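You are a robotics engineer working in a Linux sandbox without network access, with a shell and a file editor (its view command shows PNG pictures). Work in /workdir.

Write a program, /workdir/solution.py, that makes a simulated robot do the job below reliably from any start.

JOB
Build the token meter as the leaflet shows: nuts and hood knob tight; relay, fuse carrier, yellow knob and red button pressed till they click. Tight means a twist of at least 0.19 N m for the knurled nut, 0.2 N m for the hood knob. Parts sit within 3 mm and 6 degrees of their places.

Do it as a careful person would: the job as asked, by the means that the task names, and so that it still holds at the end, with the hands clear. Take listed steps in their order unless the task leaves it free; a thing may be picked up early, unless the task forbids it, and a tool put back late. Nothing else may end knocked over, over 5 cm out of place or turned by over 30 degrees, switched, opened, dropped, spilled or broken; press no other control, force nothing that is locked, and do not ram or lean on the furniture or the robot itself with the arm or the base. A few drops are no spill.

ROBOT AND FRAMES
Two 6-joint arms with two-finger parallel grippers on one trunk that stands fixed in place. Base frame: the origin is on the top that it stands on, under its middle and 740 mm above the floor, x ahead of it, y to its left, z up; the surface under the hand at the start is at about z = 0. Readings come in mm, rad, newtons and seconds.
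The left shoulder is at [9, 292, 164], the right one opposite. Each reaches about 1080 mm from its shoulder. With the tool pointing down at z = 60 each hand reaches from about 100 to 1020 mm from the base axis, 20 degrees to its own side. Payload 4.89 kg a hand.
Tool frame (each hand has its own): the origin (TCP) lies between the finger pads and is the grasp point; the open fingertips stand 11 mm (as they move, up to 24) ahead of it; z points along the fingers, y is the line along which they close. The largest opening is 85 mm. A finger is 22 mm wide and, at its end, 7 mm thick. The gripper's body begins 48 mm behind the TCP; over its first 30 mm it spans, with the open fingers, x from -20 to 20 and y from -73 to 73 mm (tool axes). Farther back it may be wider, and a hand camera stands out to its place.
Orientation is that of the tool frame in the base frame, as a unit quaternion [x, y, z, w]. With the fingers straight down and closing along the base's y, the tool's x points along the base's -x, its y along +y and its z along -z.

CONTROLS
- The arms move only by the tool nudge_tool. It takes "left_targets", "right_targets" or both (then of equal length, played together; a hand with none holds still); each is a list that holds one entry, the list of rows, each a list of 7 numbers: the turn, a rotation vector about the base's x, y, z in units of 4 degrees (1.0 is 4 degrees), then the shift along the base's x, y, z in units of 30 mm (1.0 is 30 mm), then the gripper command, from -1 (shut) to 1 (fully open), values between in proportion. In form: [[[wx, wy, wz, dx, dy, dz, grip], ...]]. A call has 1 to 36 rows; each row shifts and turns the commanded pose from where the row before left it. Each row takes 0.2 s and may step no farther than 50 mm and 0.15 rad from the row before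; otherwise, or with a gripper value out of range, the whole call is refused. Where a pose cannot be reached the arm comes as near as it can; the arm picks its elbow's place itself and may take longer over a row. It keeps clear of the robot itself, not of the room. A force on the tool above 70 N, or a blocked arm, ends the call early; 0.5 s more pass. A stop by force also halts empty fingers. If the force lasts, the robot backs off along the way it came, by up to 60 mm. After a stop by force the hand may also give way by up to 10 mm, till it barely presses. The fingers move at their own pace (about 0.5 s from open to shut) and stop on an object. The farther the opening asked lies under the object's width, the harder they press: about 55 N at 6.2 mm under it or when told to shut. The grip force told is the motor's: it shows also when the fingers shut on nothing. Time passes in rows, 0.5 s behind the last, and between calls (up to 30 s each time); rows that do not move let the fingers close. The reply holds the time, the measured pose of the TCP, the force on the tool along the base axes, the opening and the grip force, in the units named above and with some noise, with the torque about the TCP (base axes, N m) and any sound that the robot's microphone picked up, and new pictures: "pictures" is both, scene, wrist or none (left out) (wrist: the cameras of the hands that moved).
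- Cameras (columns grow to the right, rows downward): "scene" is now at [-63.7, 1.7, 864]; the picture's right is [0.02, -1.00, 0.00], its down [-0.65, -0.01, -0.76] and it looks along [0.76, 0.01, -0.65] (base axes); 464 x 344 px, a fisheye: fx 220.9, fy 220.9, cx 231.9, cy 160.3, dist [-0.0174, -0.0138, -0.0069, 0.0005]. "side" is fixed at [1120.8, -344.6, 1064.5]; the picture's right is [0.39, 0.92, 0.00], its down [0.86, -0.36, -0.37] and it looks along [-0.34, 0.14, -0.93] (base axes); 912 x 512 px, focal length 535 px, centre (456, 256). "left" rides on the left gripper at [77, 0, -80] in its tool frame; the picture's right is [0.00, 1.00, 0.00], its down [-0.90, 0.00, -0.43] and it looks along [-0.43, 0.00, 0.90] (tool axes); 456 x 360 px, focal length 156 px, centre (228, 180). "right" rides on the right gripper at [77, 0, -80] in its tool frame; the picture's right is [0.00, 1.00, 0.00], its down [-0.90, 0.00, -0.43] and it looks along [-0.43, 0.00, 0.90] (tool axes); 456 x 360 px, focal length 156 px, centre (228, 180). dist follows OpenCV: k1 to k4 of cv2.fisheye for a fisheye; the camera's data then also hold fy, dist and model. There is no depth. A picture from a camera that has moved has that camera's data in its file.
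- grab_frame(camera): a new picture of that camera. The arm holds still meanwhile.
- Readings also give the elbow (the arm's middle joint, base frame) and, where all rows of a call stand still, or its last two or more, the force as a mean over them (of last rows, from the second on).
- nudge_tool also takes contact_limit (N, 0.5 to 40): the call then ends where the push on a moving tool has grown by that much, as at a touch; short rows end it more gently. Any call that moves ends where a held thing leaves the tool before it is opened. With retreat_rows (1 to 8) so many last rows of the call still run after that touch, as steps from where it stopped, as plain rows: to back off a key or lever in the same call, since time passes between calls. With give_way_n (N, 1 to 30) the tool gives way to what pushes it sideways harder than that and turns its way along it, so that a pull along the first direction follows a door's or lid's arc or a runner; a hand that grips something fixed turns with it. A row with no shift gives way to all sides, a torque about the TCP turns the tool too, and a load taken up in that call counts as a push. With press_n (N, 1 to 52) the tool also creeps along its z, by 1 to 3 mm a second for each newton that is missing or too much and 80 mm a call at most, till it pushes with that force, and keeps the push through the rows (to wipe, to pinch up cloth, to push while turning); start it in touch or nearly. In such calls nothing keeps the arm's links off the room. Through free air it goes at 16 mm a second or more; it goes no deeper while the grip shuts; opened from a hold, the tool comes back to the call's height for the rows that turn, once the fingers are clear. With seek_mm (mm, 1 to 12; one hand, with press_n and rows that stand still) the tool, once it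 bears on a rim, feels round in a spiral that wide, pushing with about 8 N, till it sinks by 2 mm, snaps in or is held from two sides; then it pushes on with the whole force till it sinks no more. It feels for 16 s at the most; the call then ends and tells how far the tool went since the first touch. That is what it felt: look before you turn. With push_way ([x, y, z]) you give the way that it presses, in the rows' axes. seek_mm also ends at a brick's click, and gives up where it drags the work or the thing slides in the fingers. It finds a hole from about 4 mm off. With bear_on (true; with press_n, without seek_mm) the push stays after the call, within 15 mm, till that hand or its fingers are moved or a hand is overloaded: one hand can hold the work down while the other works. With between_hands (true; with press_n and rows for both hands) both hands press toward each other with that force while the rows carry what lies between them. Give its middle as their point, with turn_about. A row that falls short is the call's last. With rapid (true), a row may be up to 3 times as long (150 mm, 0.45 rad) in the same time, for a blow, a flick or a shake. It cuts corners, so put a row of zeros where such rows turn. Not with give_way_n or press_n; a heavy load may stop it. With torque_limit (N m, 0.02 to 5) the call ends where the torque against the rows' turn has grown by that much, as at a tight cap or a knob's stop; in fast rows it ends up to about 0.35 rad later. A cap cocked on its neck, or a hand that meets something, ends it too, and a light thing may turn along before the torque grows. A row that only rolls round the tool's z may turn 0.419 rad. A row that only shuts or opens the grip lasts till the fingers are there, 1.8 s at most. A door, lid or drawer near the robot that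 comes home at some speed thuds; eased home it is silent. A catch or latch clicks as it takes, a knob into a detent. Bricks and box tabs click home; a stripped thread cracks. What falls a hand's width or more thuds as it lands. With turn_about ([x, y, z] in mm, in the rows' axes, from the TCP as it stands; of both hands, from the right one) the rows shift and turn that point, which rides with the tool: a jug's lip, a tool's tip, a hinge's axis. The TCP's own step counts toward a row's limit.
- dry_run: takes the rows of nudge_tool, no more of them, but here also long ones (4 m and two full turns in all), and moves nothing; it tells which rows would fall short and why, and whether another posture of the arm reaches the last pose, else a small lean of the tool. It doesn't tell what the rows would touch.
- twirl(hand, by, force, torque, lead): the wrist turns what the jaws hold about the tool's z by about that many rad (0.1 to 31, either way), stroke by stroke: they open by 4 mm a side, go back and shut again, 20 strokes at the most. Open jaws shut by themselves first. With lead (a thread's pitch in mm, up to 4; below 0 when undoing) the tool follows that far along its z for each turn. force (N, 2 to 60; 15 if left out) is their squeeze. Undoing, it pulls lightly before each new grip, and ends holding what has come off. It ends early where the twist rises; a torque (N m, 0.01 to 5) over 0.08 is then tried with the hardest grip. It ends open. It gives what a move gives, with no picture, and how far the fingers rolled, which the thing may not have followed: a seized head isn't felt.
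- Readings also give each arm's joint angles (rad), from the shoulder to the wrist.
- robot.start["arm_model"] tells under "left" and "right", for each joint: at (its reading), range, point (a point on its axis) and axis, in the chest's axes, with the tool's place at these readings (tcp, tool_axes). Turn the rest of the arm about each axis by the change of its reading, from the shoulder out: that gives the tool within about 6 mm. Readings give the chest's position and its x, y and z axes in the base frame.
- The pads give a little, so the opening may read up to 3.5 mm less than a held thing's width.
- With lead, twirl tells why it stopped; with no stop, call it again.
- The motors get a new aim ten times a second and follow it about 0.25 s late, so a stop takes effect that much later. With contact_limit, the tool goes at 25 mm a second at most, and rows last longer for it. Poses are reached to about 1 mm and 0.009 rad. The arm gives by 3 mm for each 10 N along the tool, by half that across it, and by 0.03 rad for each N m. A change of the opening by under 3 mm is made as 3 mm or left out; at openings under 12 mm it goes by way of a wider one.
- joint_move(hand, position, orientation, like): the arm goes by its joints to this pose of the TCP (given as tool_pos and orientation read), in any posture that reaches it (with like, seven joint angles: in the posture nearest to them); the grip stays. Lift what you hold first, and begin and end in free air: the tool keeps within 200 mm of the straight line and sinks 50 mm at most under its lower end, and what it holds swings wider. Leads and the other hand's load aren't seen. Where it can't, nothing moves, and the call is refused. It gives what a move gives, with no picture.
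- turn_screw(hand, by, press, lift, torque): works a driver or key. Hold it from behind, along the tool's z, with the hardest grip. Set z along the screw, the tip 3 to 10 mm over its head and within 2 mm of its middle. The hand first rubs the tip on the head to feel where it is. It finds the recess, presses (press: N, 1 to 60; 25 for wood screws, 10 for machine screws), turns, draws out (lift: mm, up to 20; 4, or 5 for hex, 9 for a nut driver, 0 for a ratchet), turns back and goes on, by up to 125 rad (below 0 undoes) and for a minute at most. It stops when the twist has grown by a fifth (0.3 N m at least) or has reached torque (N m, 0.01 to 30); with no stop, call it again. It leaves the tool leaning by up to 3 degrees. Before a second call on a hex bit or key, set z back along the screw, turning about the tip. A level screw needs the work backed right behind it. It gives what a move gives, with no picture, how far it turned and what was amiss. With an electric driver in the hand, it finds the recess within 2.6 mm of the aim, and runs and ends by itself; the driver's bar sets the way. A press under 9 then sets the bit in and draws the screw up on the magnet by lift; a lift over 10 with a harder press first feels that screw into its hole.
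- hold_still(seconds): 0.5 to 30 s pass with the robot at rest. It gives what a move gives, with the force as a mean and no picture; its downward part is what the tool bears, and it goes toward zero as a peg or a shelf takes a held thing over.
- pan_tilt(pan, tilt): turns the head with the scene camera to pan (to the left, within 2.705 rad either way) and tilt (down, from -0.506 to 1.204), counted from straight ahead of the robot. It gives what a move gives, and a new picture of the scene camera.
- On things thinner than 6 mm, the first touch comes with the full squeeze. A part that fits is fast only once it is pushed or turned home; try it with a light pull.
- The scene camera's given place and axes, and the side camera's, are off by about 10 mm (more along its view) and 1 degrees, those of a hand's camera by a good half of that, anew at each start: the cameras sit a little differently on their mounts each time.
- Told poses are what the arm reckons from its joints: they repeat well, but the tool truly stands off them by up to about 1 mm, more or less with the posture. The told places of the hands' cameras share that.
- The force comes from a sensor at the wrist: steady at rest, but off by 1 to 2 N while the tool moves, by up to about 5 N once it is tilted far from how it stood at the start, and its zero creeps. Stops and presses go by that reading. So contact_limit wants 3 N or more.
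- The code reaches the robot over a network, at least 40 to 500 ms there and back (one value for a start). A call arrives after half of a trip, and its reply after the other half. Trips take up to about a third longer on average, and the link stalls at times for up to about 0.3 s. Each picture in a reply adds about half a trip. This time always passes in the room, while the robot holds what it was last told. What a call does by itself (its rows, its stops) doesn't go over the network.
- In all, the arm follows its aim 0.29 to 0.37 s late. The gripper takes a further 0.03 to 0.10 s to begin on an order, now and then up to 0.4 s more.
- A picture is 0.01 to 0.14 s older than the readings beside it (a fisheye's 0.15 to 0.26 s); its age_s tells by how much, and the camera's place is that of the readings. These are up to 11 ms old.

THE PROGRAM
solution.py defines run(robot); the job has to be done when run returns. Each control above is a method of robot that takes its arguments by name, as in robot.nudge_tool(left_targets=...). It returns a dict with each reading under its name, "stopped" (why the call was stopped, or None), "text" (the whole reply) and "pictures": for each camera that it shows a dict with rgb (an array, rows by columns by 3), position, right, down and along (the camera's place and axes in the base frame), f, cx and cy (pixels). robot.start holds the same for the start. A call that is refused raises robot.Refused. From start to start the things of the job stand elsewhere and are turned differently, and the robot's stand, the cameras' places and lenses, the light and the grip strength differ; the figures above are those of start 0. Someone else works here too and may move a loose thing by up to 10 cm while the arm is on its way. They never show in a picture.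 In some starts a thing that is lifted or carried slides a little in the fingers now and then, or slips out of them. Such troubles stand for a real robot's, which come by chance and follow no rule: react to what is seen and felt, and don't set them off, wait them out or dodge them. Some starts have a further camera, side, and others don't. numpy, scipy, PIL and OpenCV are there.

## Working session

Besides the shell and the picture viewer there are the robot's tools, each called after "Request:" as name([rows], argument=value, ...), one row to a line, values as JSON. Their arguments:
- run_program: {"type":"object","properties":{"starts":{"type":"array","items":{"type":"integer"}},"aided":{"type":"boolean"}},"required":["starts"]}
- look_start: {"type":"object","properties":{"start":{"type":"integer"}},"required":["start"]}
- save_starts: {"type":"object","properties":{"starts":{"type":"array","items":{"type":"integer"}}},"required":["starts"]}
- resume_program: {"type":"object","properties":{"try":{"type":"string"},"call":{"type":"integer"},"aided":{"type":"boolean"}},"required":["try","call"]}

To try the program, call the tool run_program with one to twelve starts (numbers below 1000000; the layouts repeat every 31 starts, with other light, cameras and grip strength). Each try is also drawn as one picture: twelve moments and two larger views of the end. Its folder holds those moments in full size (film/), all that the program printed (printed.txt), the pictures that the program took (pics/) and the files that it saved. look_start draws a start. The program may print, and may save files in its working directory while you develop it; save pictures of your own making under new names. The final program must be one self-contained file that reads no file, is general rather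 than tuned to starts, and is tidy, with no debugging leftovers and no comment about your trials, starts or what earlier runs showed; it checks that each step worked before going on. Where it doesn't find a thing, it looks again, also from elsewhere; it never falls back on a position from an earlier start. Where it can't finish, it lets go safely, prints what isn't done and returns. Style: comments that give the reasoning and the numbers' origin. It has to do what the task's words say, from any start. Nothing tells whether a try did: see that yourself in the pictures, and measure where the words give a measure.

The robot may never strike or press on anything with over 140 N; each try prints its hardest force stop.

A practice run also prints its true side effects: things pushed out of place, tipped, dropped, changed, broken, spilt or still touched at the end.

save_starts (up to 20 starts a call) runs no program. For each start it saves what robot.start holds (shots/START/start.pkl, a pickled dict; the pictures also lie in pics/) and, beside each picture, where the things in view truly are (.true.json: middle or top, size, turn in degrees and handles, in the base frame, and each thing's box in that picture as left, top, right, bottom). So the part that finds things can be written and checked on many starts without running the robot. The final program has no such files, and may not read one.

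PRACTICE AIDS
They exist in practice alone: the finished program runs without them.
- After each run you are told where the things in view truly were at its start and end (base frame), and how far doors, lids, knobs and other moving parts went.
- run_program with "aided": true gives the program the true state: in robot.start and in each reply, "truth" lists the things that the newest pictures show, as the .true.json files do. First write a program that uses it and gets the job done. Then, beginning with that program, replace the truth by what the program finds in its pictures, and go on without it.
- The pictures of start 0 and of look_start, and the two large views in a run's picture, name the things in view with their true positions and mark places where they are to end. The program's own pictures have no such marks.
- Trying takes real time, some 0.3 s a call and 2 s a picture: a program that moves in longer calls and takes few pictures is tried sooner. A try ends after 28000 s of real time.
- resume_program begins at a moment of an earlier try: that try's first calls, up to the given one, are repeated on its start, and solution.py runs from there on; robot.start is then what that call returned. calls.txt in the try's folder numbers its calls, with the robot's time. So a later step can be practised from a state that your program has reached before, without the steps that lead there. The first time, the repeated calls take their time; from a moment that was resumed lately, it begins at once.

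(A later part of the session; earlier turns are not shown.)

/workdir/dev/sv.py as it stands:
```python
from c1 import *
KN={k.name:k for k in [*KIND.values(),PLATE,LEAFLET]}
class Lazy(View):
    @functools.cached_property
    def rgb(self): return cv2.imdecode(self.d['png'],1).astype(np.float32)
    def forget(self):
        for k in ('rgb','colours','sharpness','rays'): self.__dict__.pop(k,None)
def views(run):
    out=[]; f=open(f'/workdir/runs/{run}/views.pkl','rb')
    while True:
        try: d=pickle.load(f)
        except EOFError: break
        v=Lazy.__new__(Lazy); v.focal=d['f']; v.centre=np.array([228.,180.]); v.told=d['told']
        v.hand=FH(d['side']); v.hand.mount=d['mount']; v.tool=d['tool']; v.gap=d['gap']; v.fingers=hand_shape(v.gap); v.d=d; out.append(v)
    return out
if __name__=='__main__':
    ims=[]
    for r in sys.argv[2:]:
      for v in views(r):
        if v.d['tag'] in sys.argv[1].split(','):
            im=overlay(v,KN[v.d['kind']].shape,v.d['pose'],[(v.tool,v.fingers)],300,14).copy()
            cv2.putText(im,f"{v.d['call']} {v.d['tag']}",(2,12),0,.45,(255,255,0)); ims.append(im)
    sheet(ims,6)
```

```bash
cd /workdir && cat dev/lg.sh; grep -n "TROUBLE\|NO LOW" runs/027_start148/log.txt | cut -c1-150; n=$(grep -n "TROUBLE stopped" runs/027_start148/log.txt | head -1 | cut -d: -f1); sed -n "$((n-28)),$((n+3))p" runs/027_start148/log.txt | cut -c1-230
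```

```text
#!/bin/bash
# lg.sh RUN from to [all]: compact log between two calls
awk -v a=$2 -v b=$3 '{n=substr($1,2,length($1)-2)+0; if ($1 ~ /^\[[0-9]+\]$/ && n>=a && n<=b) print}' /workdir/runs/$1/log.txt | if [ -z "$4" ]; then grep -v '^\[[0-9]*\]     '; else cat; fi | sed -E "s/nudge //; s/contact_limit/cl/; s/'pictures': 'wrist'/pic/; s/torque_limit/tl/; s/np.float64\(([^)]*)\)/\1/g; s/the force on the tool changed by as much as was asked/TOUCH/; s/ +/ /g" | cut -c1-170
302:[39] TROUBLE the fingers closed to 24.0 mm on the transformer
483:[173] TROUBLE the relay does not click
623:[278] NO LOW WAY False 5.42
683:[327] TROUBLE stopped in row 10 (right hand): the force on the tool passed its limit at 70 N (the readings are from after the stop); the commanded
721:[355] TROUBLE the fuse carrier does not click
867:[464] TROUBLE the part slipped out of the right hand
933:[513] TROUBLE the part slipped out of the right hand
979:[547] TROUBLE the token track has slid in the fingers
1630:[988] TROUBLE the part slipped out of the right hand
1756:[1066] TROUBLE the hood knob was not found
1879:[1140] TROUBLE the hood knob was not found
2004:[1217] TROUBLE the hood knob was not found
[302]     nudge r 3  t 971.3 [827.6, -257.8, 56.0] F [-1.8, 0.1, 6.9] gap 12.0 54.4  
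[303]     nudge r 3  t 973.0 [827.7, -258.0, 56.1] F [-2.9, -0.4, 12.7] gap 12.0 54.5  
[304]     nudge r 3  t 974.4 [827.6, -257.9, 56.0] F [-5.9, -0.2, 18.4] gap 12.0 55.2  
[305]     nudge r 3  t 975.9 [827.5, -257.9, 55.9] F [-8.2, -1.0, 24.5] gap 12.0 54.0  
[306]     nudge r 3  t 977.3 [827.4, -257.9, 55.8] F [-11.0, -0.7, 30.1] gap 12.0 54.5  
[307]     nudge r 3  t 978.8 [827.4, -257.8, 55.8] F [-13.6, -1.1, 36.0] gap 12.0 54.5  
[308]     nudge r 3  t 980.2 [827.3, -257.8, 55.7] F [-16.1, -1.3, 41.9] gap 12.0 54.8  
[309]     nudge r 3  t 981.7 [827.5, -257.6, 45.6] F [-12.8, -5.7, 48.7] gap 11.6 54.7  
[310]     nudge r 8  t 984.1 [827.6, -257.2, 54.8] F [-0.2, 0.1, 0.9] gap 12.0 54.6  
[310] pressed [0.02 0.58 7.2 ] False False
[311]     nudge r 2  t 985.5 [827.6, -257.2, 54.9] F [-0.4, 0.1, 0.7] gap 18.8 0.2  
[312]     nudge r 9  t 988.2 [827.8, -257.6, 95.4] F [0.2, 0.5, 0.2] gap 18.8 0.1  
[313]     nudge r 2  t 989.6 [827.8, -257.7, 95.3] F [-0.2, 0.8, 0.5] gap 0.0 44.5  
[314]     nudge r 2  t 990.9 [829.4, -258.3, 80.2] F [0.0, 0.4, 0.5] gap 0.0 44.2  
[315]     nudge r 1  t 991.9 [827.7, -258.1, 79.7] F [0.2, 0.4, 0.5] gap 0.0 44.1  
[316]     nudge r 11 {'contact_limit': 5} t 995.1 [827.9, -258.0, 61.8] F [0.0, 0.0, 1.5] gap 0.0 44.6 the force on the tool changed by as much as was asked 
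[317]     nudge r 3  t 996.6 [827.9, -258.0, 61.8] F [-1.6, -0.4, 7.0] gap 0.0 44.9  
[318]     nudge r 3  t 998.0 [827.9, -258.0, 61.7] F [-3.2, -0.6, 12.7] gap 0.0 44.6  
[319]     nudge r 3  t 999.5 [827.9, -258.0, 61.7] F [-5.3, -0.8, 18.7] gap 0.0 45.1  
[320]     nudge r 3  t 1000.9 [828.0, -258.0, 61.6] F [-7.2, -0.9, 24.2] gap 0.0 44.5  
[321]     nudge r 3  t 1002.4 [828.0, -258.0, 61.6] F [-9.4, -0.6, 30.2] gap 0.0 44.5  
[322]     nudge r 3  t 1003.8 [828.0, -258.0, 61.5] F [-11.1, -1.2, 35.8] gap 0.0 45.1  
[323]     nudge r 3  t 1005.2 [828.1, -258.0, 61.5] F [-13.1, -1.5, 41.6] gap 0.0 44.8  
[324]     nudge r 3  t 1006.7 [828.2, -258.0, 61.4] F [-14.6, -1.5, 47.6] gap 0.0 45.1  
[325]     nudge r 3  t 1008.1 [828.2, -258.0, 61.4] F [-16.5, -1.8, 53.1] gap 0.0 44.4  
[326]     nudge r 3  t 1009.6 [828.3, -257.9, 61.4] F [-18.6, -1.8, 59.4] gap 0.0 45.0  
[327]     nudge r 10  t 1012.6 [829.4, -258.4, 65.5] F [-1.8, -0.3, 4.1] gap 0.0 44.5 the force on the tool passed its limit at 70 N (the readings are from after the stop) 
[327] resync (np.float64(6.1302247023326455), 0.4906884696226121)
[327] TROUBLE stopped in row 10 (right hand): the force on the tool passed its limit at 70 N (the readings are from after the stop); the commanded pose is now the measured one
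[328]     nudge r 10 {'contact_limit': 15} t 1015.5 [827.6, -258.0, 112.2] F [0.4, 0.3, 0.2] gap 0.0 44.1  
[329]     nudge r 4 {'pictures': 'wrist'} t 1017.2 [828.7, -249.5, 176.6] F [0.1, -0.1, -0.1] gap 85.2 0.1  
[330]     nudge r 17 {'pictures': 'wrist'} t 1021.5 [784.1, -236.8, 116.6] F [0.7, 0.5, 0.7] gap 85.2 0.1  
```

```bash
cd /workdir && grep -h "pressed" runs/027_start144/log.txt runs/027_start137/log.txt | cut -c1-150; for s in 145 133; do n=$(grep -n "TROUBLE the fingers closed" runs/027_start$s/log.txt | head -1 | cut -d: -f1); sed -n "$((n-16)),$((n))p" runs/027_start$s/log.txt | grep -v nudge | cut -c1-200; sed -n "$n,\$p" runs/027_start$s/log.txt | grep -m1 identify; done; grep -c "NO LOW" runs/027_*/log.txt
```

```text
[232] pressed [ 0.24  0.13 -0.53] True False
[309] pressed [ 0.51 -0.16 -0.59] False True
[367] pressed [-0.54  0.18  1.25] True True
[1011] pressed [-0.65  1.01 -0.13] False True
[1064] pressed [-0.34  0.79  0.12] False True
[168] pressed [0.33 0.09 0.22] True False
[246] pressed [-0.05 -0.5   0.81] False True
[307] pressed [-0.41 -0.61  0.15] False True
[897] pressed [-0.19  0.12 -0.59] False True
[922] pressed [ 0.13  0.72 -0.02] False True
[19] STEP 0 transformer
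[20] recognise transformer 1.81 [ 0.41 -0.63  0.04  0.   -0.    1.49]
[20] plan transformer right 0 36 True 10.0 [ 910.62 -387.35   -0.01    0.     -0.     73.36] [ 827.1  -339.35    8.     -0.      0.    -89.71]
[21] close [-0.25 -0.   -0.03  0.   -0.   -0.14] 0.75
[24] above [ 0.    0.03  0.01 -0.   -0.    0.04] 0.4
[30] TROUBLE the fingers closed to 24.1 mm on the transformer
[47] identify transformer 1.63 [ 894.91 -481.18   -0.31    1.5    -0.12 -110.7 ] [0. 0. 1.]
[81] recognise relay 1.4 [ 0.   -0.92  1.59 -0.34 -0.    0.  ]
[81] plan relay right 38 26.0 False 10.0 [ 909.08 -205.59   10.     69.03   69.44  -69.03] [ 910. -250.    0.    0.    0.   60.]
[82] close [-0.03  0.41  0.04  0.68  0.   -0.  ] 0.81
[84] above [-0.02 -0.02 -0.01  0.    0.    0.  ] 0.44
[91] TROUBLE the fingers closed to 14.4 mm on the relay
[107] identify relay 1.89 [ 909.72 -290.71   -0.02   -0.     -0.    -88.25] [-1.  0.  0.]
runs/027_start133/log.txt:2
runs/027_start135/log.txt:2
runs/027_start137/log.txt:2
runs/027_start143/log.txt:0
runs/027_start144/log.txt:0
runs/027_start145/log.txt:3
runs/027_start146/log.txt:2
runs/027_start147/log.txt:0
runs/027_start148/log.txt:1
runs/027_start149/log.txt:1
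runs/027_start150/log.txt:1
runs/027_start151/log.txt:1
```

```bash
cd /workdir && bash dev/lg.sh 027_start144 360 370 all | cut -c1-190; bash dev/lg.sh 027_start137 238 247 all | cut -c1-190; echo; bash dev/lg.sh 027_start149 520 640 | head -70
```

```text
[360] r 1 t 1277.6 [827.8, -157.3, 59.3] F [-0.8, 1.0, 0.0] gap 12.0 52.9 
[361] r 1 t 1278.5 [827.6, -158.1, 60.2] F [-0.7, 0.4, 0.4] gap 12.0 53.0 
[362] r 9 {'cl': 5} t 1280.1 [827.3, -157.6, 54.9] F [-0.1, -0.1, 0.8] gap 12.0 52.7 TOUCH 
[362] lowered 0 [-0.64 0.48 6.75]
[363] r 3 t 1281.4 [827.5, -157.6, 54.9] F [-4.1, -0.2, 4.6] gap 12.0 52.3 
[364] r 3 t 1282.6 [827.4, -158.1, 53.7] F [-5.4, -0.1, 8.4] gap 12.0 52.7 
[365] r 3 t 1283.8 [827.4, -157.9, 52.5] F [-6.6, 0.2, 12.8] gap 12.0 53.0 
[366] r 3 t 1285.0 [827.5, -157.9, 49.4] F [-6.3, -0.8, 13.1] gap 12.0 53.1 ['heard: snap']
[367] r 2 t 1286.0 [827.4, -157.9, 49.4] F [-0.4, -0.8, 3.9] gap 12.0 52.4 
[367] pressed [-0.54 0.18 1.25] True True
[368] r 2 t 1287.3 [827.4, -158.0, 48.3] F [0.4, 0.0, 1.0] gap 18.8 0.2 
[369] r 10 t 1289.9 [827.9, -157.9, 95.7] F [0.0, -0.1, 0.7] gap 18.8 0.1 
[370] r 8 {pic} t 1292.1 [892.4, -155.4, 98.3] F [0.4, -0.4, 0.9] gap 84.8 0.0 
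[370] part fuse carrier [-0.51 -0.03 -0.5 ] 0.73
[370] STEP 4 token track
[238] r 1 t 766.9 [827.1, -195.1, 63.9] F [0.5, 1.1, 0.2] gap 19.9 49.3 
[239] r 9 {'cl': 5} t 768.8 [826.5, -195.2, 58.1] F [0.1, 0.4, -0.6] gap 19.9 49.6 TOUCH 
[239] lowered 0 [-0.15 -0.6 6.91]
[240] r 3 t 770.4 [826.8, -195.1, 58.1] F [-5.2, -0.6, 3.9] gap 19.9 48.7 
[241] r 3 t 771.9 [826.8, -195.1, 57.7] F [-6.8, -0.9, 9.2] gap 19.9 48.9 
[242] r 3 t 773.5 [826.8, -195.0, 56.8] F [-8.4, -1.3, 12.6] gap 19.9 48.6 
[243] r 3 t 775.1 [826.7, -195.2, 55.9] F [-8.8, -1.2, 16.6] gap 19.9 48.8 
[244] r 3 t 776.6 [826.5, -195.0, 52.4] F [-7.8, -1.3, 15.2] gap 19.9 48.8 ['heard: snap']
[245] r 3 t 778.2 [826.6, -195.0, 52.0] F [-4.4, -0.4, 4.1] gap 19.9 48.6 
[246] r 1 t 779.3 [826.6, -195.1, 52.0] F [-3.7, -0.4, 2.3] gap 19.9 48.5 
[246] pressed [-0.05 -0.5 0.81] False True
[247] r 2 t 781.3 [826.5, -195.1, 52.0] F [0.5, 0.5, -0.1] gap 26.9 0.0 

[522] lead [ 910.05 -269.99 8.5 ] 0.58
[530] trace [ 910.05 -269.99 8.5 ] 4
[530] identify magnet 2.05 [ 910.62 -268.74 -0.19 0. -0. -48.21] [0. 0. 1.]
[530] plan magnet right 0 14 True 10.0 [ 910.62 -268.74 -0.19 0. -0. -48.21] [ 739.62 -182.89 13.03 0.03 -0. 89.97]
[531] close [ 0.1 0.21 0.18 -0. 0. 0. ] 0.69
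[533] above [-0.24 -0.15 -0.01 0. -0. 0.01] 0.78
[541] slide 18.44 [ 8 2 3 2 2 2 2 2 3 1 3 2 15 4 5 1 2 1 3 1 1 3 5 3 7]
[541] meter [ 0.29 0.26 -0.01 0.26] 0.78
[541] part token track [ 0.09 -0.07 -0.06] 0.9
[545] lowered 0 [ 0.04 -0.04 0.08]
[548] part magnet [-0.44 -0.1 -0. ] 0.72
[548] STEP 6 gauge rail
[549] recognise gauge rail 1.52 [-0.32 -0.66 0.13 0. -0. -0.01]
[549] plan gauge rail right 5 36 False 10.0 [ 928.48 -316.59 -0. -0. -0. 106.33] [ 910. -250. 0. 0. 0. 0.]
[551] close [-0.3 -0.53 -0.02 -0. 0. 2.71] 0.68
[553] above [-0.06 0.42 -0.02 -0. 0. -2.6 ] 0.72
[560] resync (71.18425930973561, 106.12204842274002)
[560] TROUBLE the part slipped out of the right hand
[566] meter [-0.17 -0.23 0.02 -0.17] 0.79
[566] meter [ 0.01 -0.42 -0.25 -0.15 0.04 -0.01 0.02 0.03 0.01 -0. ] 0.81
[569] lead [ 934.52 -303.22 6.75] 0.37
[573] trace [ 934.52 -303.22 6.75] 3
[573] identify gauge rail 1.98 [ 936.03 -302.11 -0.54 3.81 -0.19 -77.37] [0. 0. 1.]
[573] plan gauge rail right 8 36 False 10.0 [ 936.03 -302.11 -0.54 3.81 -0.19 -77.37] [ 910. -250. 0. 0. 0. 0.]
[574] close [ 0.33 -0.43 0.56 -2.83 -2.12 -2.1 ] 0.83
[576] above [-0.08 -0.11 -0.03 0. -0. 0.1 ] 0.87
[585] set down -0.05
[588] recognise gauge rail 1.52 [-1.97 -3.97 -0. -0. -0. 0.13]
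[588] plan gauge rail right 0 12 True 10.0 [ 908.03 -253.97 -0. -0. -0. 0.13] [ 760.6 -201.7 20.02 0.03 -0. 89.94]
[590] close [-0.05 0.26 -0.01 0. -0. 0.73] 0.71
[592] above [-0.06 0.05 -0.02 -0. -0. -0.05] 0.8
[599] resync (19.70623590695874, 13.010405084682503)
[599] TROUBLE the part slipped out of the right hand
[605] meter [-0.03 -0.21 -0.03 0.04] 0.81
[605] meter [ 0.23 -0.06 0.04 0.01 -0.07 0.02 -0.03 -0.01 -0.05 0. ] 0.81
[608] lead [ 777.73 -190.59 6.75] 0.45
[614] trace [ 777.73 -190.59 6.75] 4
[614] identify gauge rail 2.07 [ 777.21 -190.18 7.12 0.04 0.2 -87.09] [0. 0. 1.]
[614] TROUBLE no hand can bring the gauge rail to its place
[620] meter [-0.06 0.16 0.02 -0.11] 0.81
[620] meter [-0.32 0.45 0.03 0.09 0.13 -0.12 0.03 0.02 0.16 -0. ] 0.81
[623] lead [ 775.22 -188.2 14.75] 0.45
[630] trace [ 775.22 -188.2 14.75] 4
[630] identify gauge rail 2.09 [ 777.3 -189.83 7.97 -0.58 -0.68 93.23] [0. 0. 1.]
[630] TROUBLE no hand can bring the gauge rail to its place
[636] meter [ 0.07 -0.01 -0.01 0.04] 0.8
[636] meter [-0.11 -0.09 -0. 0. 0.03 -0.12 -0.01 -0.01 0.13 0. ] 0.8
[639] resync (8.133702830791222, 0.1402673521010775)
[639] lead [ 775.22 -191.83 6.75] 0.46
```

```bash
cd /workdir && bash dev/lg.sh 027_start148 978 990 all | cut -c1-170 | tail -14;  bash dev/lg.sh 027_start148 989 1330 | grep -v "meter \|resync" | cut -c1-130 | head -90
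```

```text
[981] r 20 {'cl': 5} t 3078.4 [699.0, -73.6, 29.2] F [1.2, 0.0, 1.5] gap 36.8 0.1 
[982] r 2 {pic} t 3079.8 [699.1, -73.5, 29.4] F [0.1, -0.2, 3.4] gap 26.8 54.7 
[983] r 4 {'cl': 8} t 3081.6 [699.2, -73.6, 48.8] F [0.4, -0.3, 0.9] gap 26.8 54.9 
[984] r 36 t 3090.1 [736.1, -274.0, 132.9] F [1.2, -0.1, 1.1] gap 26.4 54.5 
[985] r 11 {pic} t 3093.1 [784.0, -274.3, 122.7] F [0.8, -0.1, 1.7] gap 26.4 55.2 
[985] slide 24.57 [ 3 10 4 3 2 1 1 1 1 1 2 7 7 6 1 1 1 1 1 0 2 2 2 3 3]
[985] putting back the hood knob has slid in the fingers
[986] r 2 {'cl': 8} t 3094.5 [784.2, -274.6, 132.5] F [0.7, -0.1, 0.8] gap 26.4 54.8 
[987] r 36 t 3103.0 [661.3, -109.0, 49.4] F [0.5, 0.0, 1.7] gap 26.4 54.7 
[988] r 8 t 3105.4 [697.2, -73.9, 50.9] F [0.4, -1.0, 1.9] gap 14.8 0.1 the held thing left the tool 
[988] resync (2.0049937655763235, 0.26858970955666417)
[988] TROUBLE the part slipped out of the right hand
[989] r 11 {'cl': 15} t 3108.4 [696.9, -74.1, 100.6] F [0.8, 0.3, 1.5] gap 14.8 0.0 
[990] r 21 {pic} t 3113.5 [830.6, -249.7, 179.6] F [0.8, 0.3, 1.0] gap 84.8 0.0 
[997] lead [ 727.06 -103.79 16.5 ] 0.69
[1003] trace [ 727.06 -103.79 16.5 ] 4
[1003] hole []
[1003] hole [0.09]
[1003] identify hood knob 0.35 [ 723.09 -102.49 0. 0. -0. 82.79] [-1. 0. 0.]
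[1003] lead [ 759.06 -107.79 8.5 ] 0.65
[1009] trace [ 759.06 -107.79 8.5 ] 4
[1009] hole []
[1009] hole [0.04]
[1009] identify hood knob 0.26 [ 750.24 -109.11 -0. -0. 0. 98.19] [-1. 0. 0.]
[1009] lead [707.06 -79.79 8.5 ] 0.53
[1015] trace [707.06 -79.79 8.5 ] 4
[1015] hole []
[1015] hole [-0.03 0.08 0.1 0.01]
[1015] identify hood knob 0.97 [699. -91.1 0.03 -0. -0. 133.39] [0. 0. 1.]
[1022] lead [702. -78. 8.5] 0.55
[1029] trace [702. -78. 8.5] 4
[1029] hole []
[1029] hole [ 0.02 0.07 -0.02 0.01]
[1029] identify hood knob 1.04 [699.12 -90.94 -0.2 -0.35 -1.88 106.09] [0. 0. 1.]
[1029] lead [ 698. -110. 24.5] 0.3
[1035] trace [ 698. -110. 24.5] 4
[1035] hole []
[1035] hole [ 0.06 -0.06 -0.04 0.02]
[1035] identify hood knob 1.08 [699.55 -91.23 -0.09 -2.15 -2.51 104.81] [0. 0. 1.]
[1035] lead [734. -78. 16.5] 0.14
[1041] trace [734. -78. 16.5] 4
[1041] hole []
[1041] hole [ 0.02 0.09 -0.07]
[1041] identify hood knob 0.44 [713.11 -85.75 14.14 26.31 28.82 -81.83] [0. 0. 1.]
[1048] lead [710. -86. 8.5] 0.25
[1055] trace [710. -86. 8.5] 4
[1055] hole []
[1055] hole [ 0.09 0.2 -0.07 0.09]
[1055] identify hood knob 0.43 [700.83 -76.49 -0. -0. 0. 135.61] [0. 0. 1.]
[1055] lead [758. -94. 8.5] 0.2
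[1061] trace [758. -94. 8.5] 4
[1061] hole [ 0.04 -0.01 0.21]
[1061] hole []
[1061] identify hood knob 0.29 [ 741.51 -111.72 0.01 0. -0. 150. ] [0. 0. 1.]
[1061] lead [ 722. -122. 80.5] 0.17
[1066] trace [ 722. -122. 80.5] 4
[1066] hole [0.32 0.05 0.6 ]
[1066] hole []
[1066] identify hood knob 0.47 [ 734.66 -120.63 61.82 -26.33 -26.29 -87.27] [-1. 0. 0.]
[1066] TROUBLE the hood knob was not found
[1074] lead [ 727.06 -103.79 16.5 ] 0.74
[1080] trace [ 727.06 -103.79 16.5 ] 4
[1080] hole []
[1080] hole [ 0. -0.09]
[1080] identify hood knob 0.37 [711.74 -87.32 14.96 28.52 32.7 -78.61] [0. 0. 1.]
[1080] lead [ 759.06 -107.79 8.5 ] 0.68
[1086] trace [ 759.06 -107.79 8.5 ] 4
[1086] hole []
[1086] hole [-0.01 0.17]
[1086] identify hood knob 0.41 [ 746.62 -100.59 7.6 31.66 31.95 -85.36] [0. 0. 1.]
[1086] lead [ 791.06 -107.79 8.5 ] 0.56
[1092] trace [ 791.06 -107.79 8.5 ] 4
[1092] hole [0.05]
[1092] hole []
[1092] identify hood knob 0.32 [ 781.92 -104.74 0. -0. 0. 86.87] [-1. 0. 0.]
[1099] lead [ 762. -110. 72.5] 0.57
[1105] trace [ 762. -110. 72.5] 4
[1105] hole [0.09]
[1105] hole [0.32]
[1105] identify hood knob 0.45 [ 751.09 -113.5 59.65 0. -0.04 1.15] [-1. 0. 0.]
[1105] lead [ 722. -106. 64.5] 0.57
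[1110] trace [ 722. -106. 64.5] 4
[1110] hole [0.39]
[1110] hole []
[1110] identify hood knob 0.45 [ 734.33 -112.95 58.81 0.01 -0.79 0.88] [-1. 0. 0.]
[1110] lead [ 794. -114. 72.5] 0.38
[1115] trace [ 794. -114. 72.5] 4
[1115] hole []
[1115] hole []
[1115] identify hood knob 0.25 [ 801.25 -129.72 49.4 -27.44 27.14 87.58] [-1. 0. 0.]
[1122] lead [702. -78. 8.5] 0.55
[1129] trace [702. -78. 8.5] 4
[1129] hole []
[1129] hole [0. 0.09 0.03 0.07]
[1129] identify hood knob 0.81 [698.96 -91.48 -0.05 -0. -0. 45.1 ] [0. 0. 1.]
[1129] lead [ 698. -110. 24.5] 0.25
[1135] trace [ 698. -110. 24.5] 4
[1135] hole [ 0.05 -0.02 0.02 0.02]
[1135] hole []
[1135] identify hood knob 0.89 [699.72 -90.35 -0.77 -1.17 -5.91 89.56] [0. 0. 1.]
[1135] lead [ 686. -142. 40.5] 0.13
[1140] trace [ 686. -142. 40.5] 4
[1140] hole [-0.13]
[1140] hole []
```

```bash
cd /workdir && cat src/m6a_colour.py; cat dev/v2.py | head -40
```

```text
# ---------------------------------------------------------------- finding things by colour

# Each paint from shade to glare, as a camera shows it where it shows the mat like MAT. Veiled is
# the cover's handle as seen through the cover.
MAT = (97, 148, 190)
PAINTS = {
    'grey': ((35, 42, 45), (110, 128, 133), (250, 255, 255)),
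    'white': ((110, 122, 126), (255, 255, 255)),
    'beige': ((55, 60, 52), (183, 190, 172), (255, 255, 242)),
    'black': ((0, 2, 6), (6, 18, 34), (50, 60, 70)),
    'green': ((3, 20, 8), (15, 75, 35), (50, 135, 85), (120, 165, 150)),
    'blue': ((0, 12, 60), (10, 48, 135), (50, 122, 215), (160, 208, 253)),
    'red': ((70, 10, 15), (190, 40, 45), (253, 180, 190)),
    'orange': ((110, 55, 20), (225, 145, 55), (255, 200, 75), (250, 205, 150)),
    'veiled': ((225, 145, 55), (250, 205, 150), (195, 185, 178)),
    'brass': ((35, 35, 12), (107, 88, 25), (225, 195, 100), (250, 245, 215)),
    'yellow': ((70, 65, 15), (225, 215, 70), (255, 255, 190)),
}


def tones(rgb, mat):
    """Two colour ratios and the lightness against the mat. Adding 40 calms the dark pixels."""
    logs = np.log(np.asarray(rgb, np.float32) + 40)
    light = logs.mean(-1) - np.log(np.float32(mat) + 40).mean()
    return np.array([logs[..., 0] - logs[..., 1], logs[..., 1] - logs[..., 2], light / 3])


def likeness(seen, wanted, width):
    """From 0 to 1, how near each seen tone comes to any of the wanted ones."""
    miss = functools.reduce(np.minimum, (sum((a - b) ** 2 for a, b in zip(seen, tone))
                                         for tone in wanted))
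    return 1 / (1 + (miss / width ** 2) ** 2)


def covered(pixels, size):
    """A mask of the convex hull round these pixels."""
    hull = cv2.convexHull(np.ascontiguousarray(pixels, np.int32))
    return cv2.fillConvexPoly(np.zeros(size, np.uint8), hull, 1) > 0


class Colours:
    """For each pixel of a picture, how much speaks for a paint and against the mat."""

    def __init__(self, rgb, fingers, ground):
        # Glare and shade change the mat's colour, but smoothly, while things have sharp outlines.
        logs = np.log(cv2.GaussianBlur(rgb, (0, 0), 1.2) + 40)
        slope = np.hypot(cv2.Sobel(logs, -1, 1, 0), cv2.Sobel(logs, -1, 0, 1)).max(-1) / 8
        blueness = logs[..., 2:] - logs[..., :2]
        blue = (blueness > (0.12, 0.04)).all(-1) & (blueness[..., 0] < 0.9) & (rgb[..., 2] > 50)
        smooth = np.uint8(blue & (slope < 0.02) & ~fingers)
        patches = cv2.connectedComponents(smooth, connectivity=4)[1]
        areas = np.r_[0, np.bincount(patches.ravel())[1:]]
        self.bare = (areas > max(0.1 * areas.max(), 300))[patches]
        self.table, mat = np.ones(self.bare.shape, bool), np.float32(MAT)
        if self.bare.any():
            # Things and fingers cut the mat into patches, but it is one rectangle.
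            low, high = np.quantile(ground[self.bare], (0.001, 0.999), axis=0)
            self.table = ((ground > low) & (ground < high)).all(-1)
            mat = np.median(rgb[self.bare], 0)
        self.rgb, self.fingers, self.reference, self.known = rgb, fingers, mat, {}
        self.tones = tones(cv2.GaussianBlur(rgb, (3, 3), 0.6), mat)
        local = mat
        weights = np.float32(self.bare)
        for size in ((81, 81), (25, 25)):
            local = ((cv2.blur(rgb * weights[..., None], size) + 0.03 * local)
                     / (cv2.blur(weights, size)[..., None] + 0.03))
        self.mat = self.shaded(local)

    def shaded(self, colour):
        """How near each pixel comes to this colour of the picture, in light or shadow."""
        shades = (tones(colour * shade, self.reference) for shade in (0.5, 0.65, 0.8, 1, 1.1))
        return likeness(self.tones, shades, 0.08)

    def explained(self, paint, where, sought):
        """How well a thing of that paint, seen where the mask is set, explains each pixel."""
        # Greys differ in lightness alone, so against them only what this picture shows counts.
        if sought in ('black', 'white') and paint in ('grey', 'white', 'beige') and where.any():
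            return where * self.shaded(np.median(self.rgb[where], 0))
        return where * self.like(PAINTS[paint])

    def like(self, marks):
        """How near each pixel comes to the scale that runs through these colours."""
        if marks not in self.known:
            scale = np.vstack([np.linspace(a, b, 6) for a, b in zip(marks, marks[1:])])
            self.known[marks] = likeness(self.tones, tones(scale, MAT).T, 0.14)
        return self.known[marks]

    def evidence(self, paint, rival):
        """From -1 to 1. rival tells how well each pixel is explained by something else."""
        like = self.like(PAINTS[paint])
        found = like - rival - 0.3 * (1 - like) * (1 - rival)
        return np.where(self.bare, np.minimum(found, -0.5), found)


def silhouette(view, T, boxes):
    """The pixels that these boxes cover, and two more all round."""
    mask = np.zeros(view.rgb.shape[:2], bool)
    for b in boxes:
        ends = np.array(box_lines(b))
        points = apply(T, np.linspace(ends[:, 0], ends[:, 1], 12).reshape(-1, 3))
        points = points[apply(inv(view.camera), points)[:, 2] > 5]
        if len(points):
            mask |= covered(view.project(points), mask.shape)
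    return cv2.dilate(np.uint8(mask), np.ones((5, 5), np.uint8)) > 0


class Search:
    """Looks for one kind of thing in some views.

    The blanked things are left out of the pictures. On the backdrop's things, which the part may
    lie against, only what differs from their own paint counts.
    """

    def __init__(self, kind, views, blanked=(), backdrop=()):
        self.kind, self.views, self.images = kind, views, []
        for view in views:
            colours = view.colours
            shown, rival = colours.table.copy(), colours.mat
            for thing in backdrop:
                for paint, boxes in thing.kind.coats():
                    there = silhouette(view, thing.pose, boxes) & ~colours.fingers
                    shown |= there
                    rival = np.maximum(rival, colours.explained(paint, there, kind.paints[0]))
            shown &= ~colours.fingers
            for T, boxes in (solid for thing in blanked for solid in thing.solids()):
                shown &= ~silhouette(view, T, boxes)
            layers = [shown * colours.evidence(paint, rival) for paint in kind.paints]
            self.images.append(np.float32(np.dstack([*layers, shown])))

    def read(self, k, points):
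        """The evidence for both paints, and whether the place is shown at all."""
        view = self.views[k]
        pixels = view.project(points)
        inside = (np.abs(pixels - view.centre) < view.centre).all(-1, keepdims=True)
        return sample(self.images[k], pixels) * inside

    def leads(self, area, heights, chance=lambda points: 1):
        """Points at these heights where the paints gather in all views, the likeliest first."""
        ticks = (np.arange(*ends, 4.0) for ends in area)
        grid = np.stack(np.meshgrid(*ticks, heights), -1)
        # The black of a nut's hole would lead into every deep shadow.
        paints = [1] if self.kind is NUT else [0, 1]
        read = sum(np.stack([layers[..., paints].max(-1), layers[..., 2]])
                   for layers in (self.read(k, grid) for k in range(len(self.views))))
        width = np.ptp(self.kind.shape.edges(np.zeros(3), 5)[0], axis=0)[:2].mean()
        found = cv2.GaussianBlur(np.maximum(read[0] / (read[1] + 0.5), 0), (0, 0), width / 16)
        grid, found = grid.reshape(-1, 3)[found.ravel() > 0.02], found[found > 0.02]
        found = found * chance(grid)
        while found.any():
            place = grid[found.argmax()]
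            note('lead', place, found.max())  #D
            yield place
            found[np.linalg.norm((grid - place)[:, :2], axis=1) < width / 2 + 18] = 0

    def contrast(self, T, offsets=np.zeros((1, 3))):
        """For each offset from the pose T, how much more paint lies in the outline than round it.

        It is near 1 for a perfect match, and near 0 on bare mat or inside a larger patch.
        """
        shape, size = self.kind.shape, np.array(self.kind.size)
        middle, rim = size * (0, 0, 0.5), 2.5 + 0.04 * size.max()
        radius = np.linalg.norm(size) / 2 + rim
        grid = np.mgrid[-radius:radius:0.6 * rim, -radius:radius:0.6 * rim].reshape(2, -1).T
        sums = np.zeros((2, 2, len(offsets)))
        for k, view in enumerate(self.views):
            eye = apply(inv(T), view.camera[:3, 3])
            across = np.linalg.svd([middle - eye])[2][1:]
            rays = middle - eye + grid @ across
            inner, outer = shape.depths(eye, rays), shape.depths(eye, rays, rim)
            hit = np.isfinite(inner.min(1))
            near = np.isfinite(outer.min(1)) & ~hit
            for j, (depths, chosen) in enumerate(((inner, hit), (outer, near))):
                depths = depths[chosen]
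                points = apply(T, eye + rays[chosen] * depths.min(1, keepdims=True))
                read = self.read(k, points + offsets[:, None])
                second = (depths.argmin(1) > 0) | (self.kind is COVER and eye[2] < 0)
                paint = np.where(second, read[..., 1], read[..., 0])
                sums[j] += np.array([paint.sum(1), read[..., 2].sum(1)]) / max(len(points), 1)
        # What is hardly shown must not score high.
        inside, around = sums[:, 0] / (sums[:, 1] + 0.25)
        return (inside - around) / 2

    def improve(self, frame, rest, turns, *ticks):
        """The best contrast among these turns and shifts of the frame, and that frame."""
        offsets = np.array(list(itertools.product(*ticks)))
        scores = np.array([self.contrast(frame @ spin @ rest, offsets) for spin in turns])
        i, j = np.unravel_index(scores.argmax(), scores.shape)
        return scores[i, j], shift(*offsets[j]) @ frame @ turns[i]

    def level_poses(self, area, rests):
        """The poses in which the part matches best if it rests in one of these ways."""
        kind, rough = self.kind, []
        ticks = np.linspace(-1, 1, 7) * (0.25 * max(kind.size) + 4)
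        for rest in rests:
            yaws = range(0, 360 // (len(kind.turns) if abs(rest[2, 2]) > 0.7 else 1), 15)
            low, high = (corner[2] for corner in extent(kind, rest))
            turns = [turn('z', yaw) for yaw in yaws]
            leads = self.leads(area, [0.4 * low + 0.6 * high])
            # Shadows give false leads for the small black parts, which are round and quickly tried.
            for lead in itertools.islice(leads, 30 if len(turns) == 1 else 6):
                rough.append((*self.improve(flat(*lead[:2]), rest, turns, ticks, ticks, [0]), rest))
        for _, frame, rest in sorted(rough, key=lambda found: -found[0])[:2 + len(rests)]:
            for scale in (2, 4, 8):
                turns = [turn('z', yaw / scale) for yaw in range(-24, 25, 12)]
                frame = self.improve(frame, rest, turns, ticks / scale, ticks / scale, [0])[1]
            yield frame @ rest

    def free_poses(self, point):
        """For each way up, the poses near the point in which the part matches best."""
        kind = self.kind
        span = 0.15 * max(kind.size) + 4
        wide, near = (np.linspace(-span, span, count) for count in (5, 3))
        tilts = range(0, 31 if kind is HOOD else 181, 30)
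        for tilt, spin in itertools.product(tilts, range(0, 360, 45)):
            if spin >= 360 / len(kind.turns) or spin and tilt in (0, 180):
                continue
            rest = turn('y', tilt) @ turn('z', spin) @ shift(z=-kind.size[2] / 2)
            # The colours alone hardly tell a half turn; the edges do.
            for half in (0, 180):
                turns = [turn('z', half + yaw) for yaw in range(0, 180, 15)]
                frame = self.improve(shift(*point), rest, turns, wide, wide, wide)[1]
                for scale in (3, 4, 8, 12):
                    turns = [turn(axis, angle / scale) for axis in 'xyz' for angle in (-40, 40)]
                    ticks = [near / scale] * 3
                    score, frame = self.improve(frame, rest, [np.eye(4), *turns], *ticks)
                yield score, frame @ rest
# v2.py RUN:call:tag:x,y,z,half ... crops round a point from all views with that tag
from sv import *
ims=[]; cache={}
for a in sys.argv[1:]:
    p=a.split(':'); V=cache.setdefault(p[0],None) or views(p[0]); cache[p[0]]=V
    for v in [v for v in V if v.d['call']==int(p[1]) and v.d['tag']==p[2]][:int(p[4]) if len(p)>4 else 9]:
        x,y,z,r=map(float,p[3].split(',')); P=np.array([x,y,z]); uv=v.project(P); R=r*v.focal/np.linalg.norm(P-v.camera[:3,3]); S=120
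        M=np.array([[S/R,0,S-S/R*(uv[0]-.5)],[0,S/R,S-S/R*(uv[1]-.5)]]); im=gam(cv2.warpAffine(v.rgb.astype(np.uint8),M,(2*S,2*S),flags=cv2.INTER_CUBIC),.7).copy()
        cv2.putText(im,f"{p[0][-3:]} {v.d['call']} {v.d['tag']}",(2,12),0,.45,(255,255,0)); ims.append(im)
sheet(ims,6)
```

```bash
cd /workdir && grep -n "def has_slid" -A26 src/*.py | cut -d- -f3- | cut -c1-140; cd dev; python3 v2.py 027_start148:982:gripped:699,-73.5,10,30 027_start148:985:held:784,-274,104,30 027_start148:1015:inspect:699,-91,9,45; ls -t /tmp/*.png | head -2; grep -h "\] slide" ../runs/027_*/log.txt | awk '{print $3}' | sort -n | awk '{printf "%s ", $1}' | cut -c1-1500
```

```text
src/m3_edges.py:155:def has_slid(before, after, shape, held):
    """Whether a part has moved in the fingers between two pictures of that hand's camera.

    The pads let it move only in their own plane, which shifts it up or down the picture.
    """
    fingers = [(before.tool, before.fingers)]
    _, pixels, normals = before.edge_points(shape, before.tool @ held, fingers)
    if not len(pixels):
        return False
    offsets, trust = edge_offsets(before.rgb, pixels, normals, 3)
    pixels, weights = pixels + offsets[:, None] * normals, trust * normals[:, 1] ** 2
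    shifts, matches = np.arange(-12, 13), []
    for rows in shifts:
        offsets, trust = edge_offsets(after.rgb, pixels + (0, rows), normals, 1.5)
        matches.append(np.sum(weights * trust * (np.abs(offsets) < 0.7)))
    still = np.abs(shifts) < 2
    note('slide', weights.sum(), np.array(matches).round().astype(int))  #D
    # Other light and another background alone leave half of the edges or more where they were.
    stayed = np.array(matches)[still].max()
    return stayed < 0.4 * weights.sum() or max(matches) > 1.3 * stayed + 2
/tmp/m.png
12.45 14.29 15.39 15.44 15.86 16.05 16.14 16.94 17.18 17.26 17.87 17.94 18.02 18.07 18.08 18.1 18.12 18.13 18.14 18.16 18.17 18.17 18.19 18.25 18.27 18.44 18.65 19.15 19.57 19.68 20.01 20.43 20.52 21.31 21.55 22.19 22.51 23.36 23.81 23.94 24.14 24.47 24.57 24.6 24.89 24.97 25.1 25.47 25.57 26.12 26.16 26.57 26.79 27.31 27.33 27.45 28.29 28.47 28.87 28.94 29.17 29.19 29.19 29.74 29.84 29.91 29.91 30.0 30.02 30.07 30.11 30.22 30.24 30.24 30.26 30.53 30.56 30.63 30.67 31.03 31.04 31.1 31.16 31.35 31.46 31.58 32.12 32.12 32.14 32.51 32.69 32.86 32.94 33.26 33.28 33.59 33.73 33.86 33.9 33.98 33.99 34.18 34.2 34.58 34.94 35.06 35.2 36.21 36.67 37.0 37.25 38.16 39.37 39.86 40.27 40.98 41.5 41.73 42.5 43.87 44.36 45.46 57.01 57.02 60.13 60.34 61.15 61.61 62.07 62.12 62.27 63.04 63.41 63.65 63.91 64.34 64.45 64.98 65.02 65.05 69.47 71.05 73.3 73.58 74.18 76.17 84.68 102.16 102.8 111.51 112.95 114.54 119.95 122.31 123.36 124.55 127.01 127.65 129.31 146.79 151.95 154.59 157.72 166.57 175.27 178.76 179.44 180.1 180.56 181.91 182.73 185.42 186.47 190.78 193.29 197.29 199.55 199.66 202.78 202.78 202.91 203.11 203.37 204.08 208.46 208.84 210.24 215.37 215.59 216.71 223.67 228.73 234.72 328.32 350.85 374.28 387.85 424.56 
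```

View /tmp/m.png

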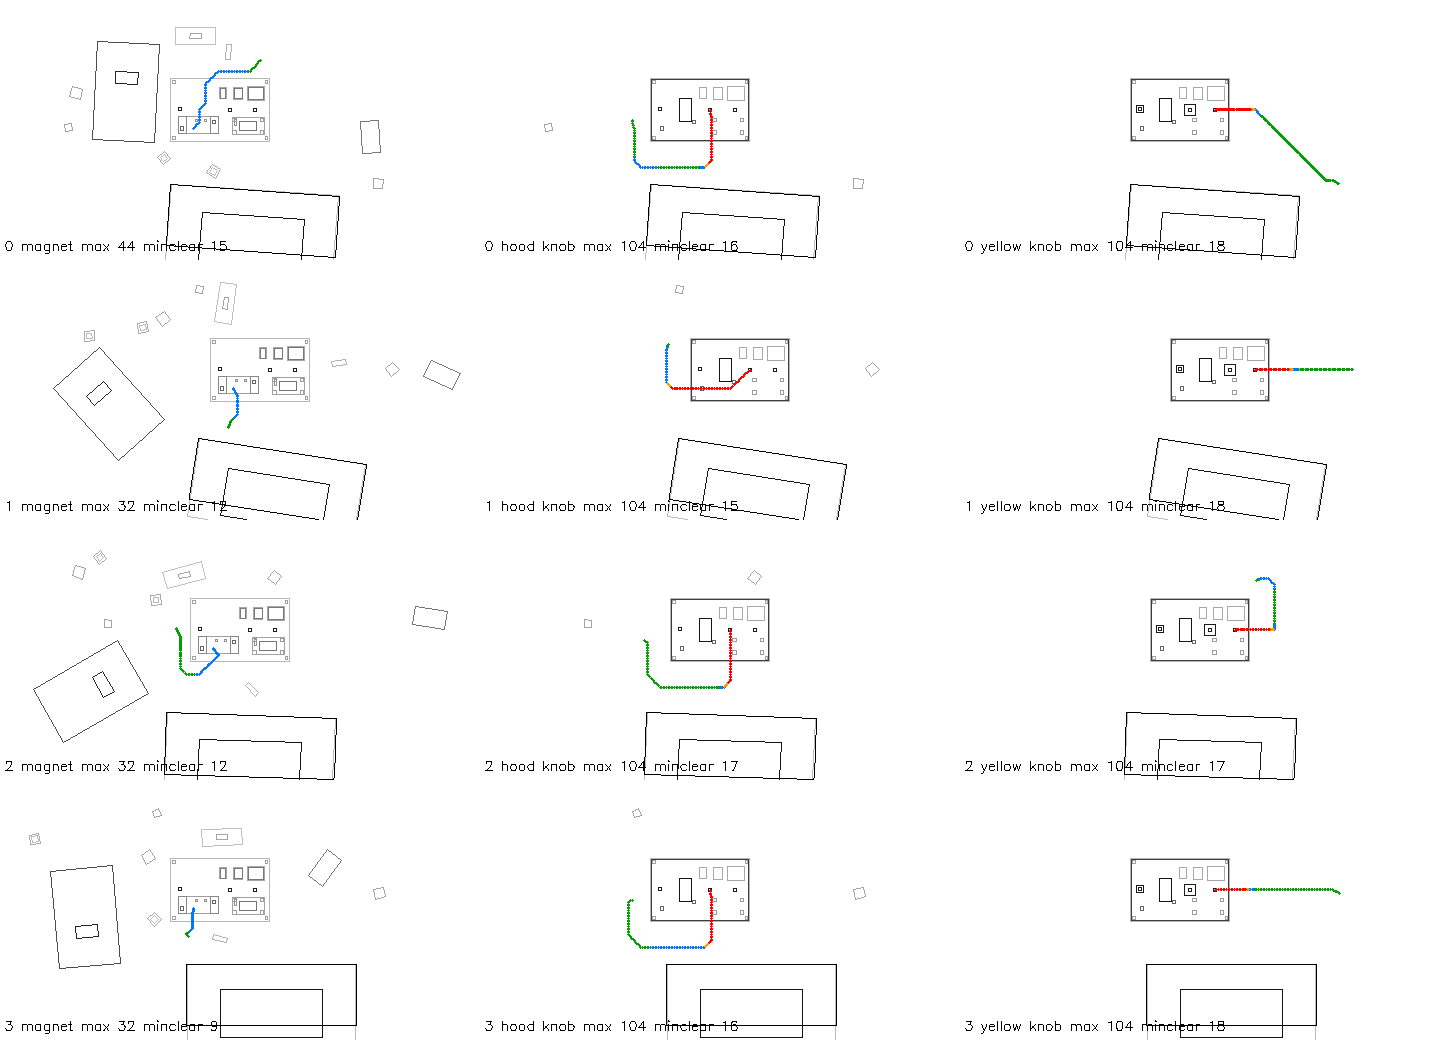

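```bash
cd /workdir && cat dev/sv.py | cut -c1-220
```

```text
from c1 import *
KN={k.name:k for k in [*KIND.values(),PLATE,LEAFLET]}
class Lazy(View):
    def rgb(self): return cv2.imdecode(self.d['png'],1).astype(np.float32)
    def forget(self):
        for k in ('rgb','colours','sharpness','rays'): self.__dict__.pop(k,None)
def views(run):
    out=[]; f=open(f'/workdir/runs/{run}/views.pkl','rb')
    while True:
        try: d=pickle.load(f)
        except EOFError: break
        v=Lazy.__new__(Lazy); v.focal=d['f']; v.centre=np.array([228.,180.]); v.told=d['told']
        v.hand=FH(d['side']); v.hand.mount=d['mount']; v.tool=d['tool']; v.gap=d['gap']; v.fingers=hand_shape(v.gap); v.d=d; out.append(v)
    return out
if __name__=='__main__':
    ims=[]
    for r in sys.argv[2:]:
      for v in views(r):
        if v.d['tag'] in sys.argv[1].split(','):
            im=overlay(v,KN[v.d['kind']].shape,v.d['pose'],[(v.tool,v.fingers)],300,14).copy()
            cv2.putText(im,f"{v.d['call']} {v.d['tag']}",(2,12),0,.45,(255,255,0)); ims.append(im)
    sheet(ims,6)
```

```bash
cd /workdir && grep -rn "def sheet" -A8 dev/*.py | cut -c1-200 | head -12
```

```text
dev/crops.py:8:def sheet(ims,cols,f='/workdir/pics/m.png'):
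dev/crops.py-9-    h=max(i.shape[0] for i in ims);w=max(i.shape[1] for i in ims)
dev/crops.py-10-    W=np.zeros((h*((len(ims)+cols-1)//cols),w*cols,3),np.uint8)
dev/crops.py-11-    for k,i in enumerate(ims): W[(k//cols)*h:(k//cols)*h+i.shape[0],(k%cols)*w:(k%cols)*w+i.shape[1]]=i
dev/crops.py-12-    cv2.imwrite(f,W[:,:,::-1])
dev/crops.py-13-def gam(im,g=0.7): return (255*(im/255.)**g).astype(np.uint8)
dev/crops.py-14-from scipy.spatial.transform import Rotation as Rot
dev/crops.py-15-def fix(v,x):
dev/crops.py-16-    C=np.stack([v['right'],v['down'],v['along']],1); o=v['position']+C@np.asarray(x[:3]); C=C@Rot.from_rotvec(np.asarray(x[3:6])/100).as_matrix()
```

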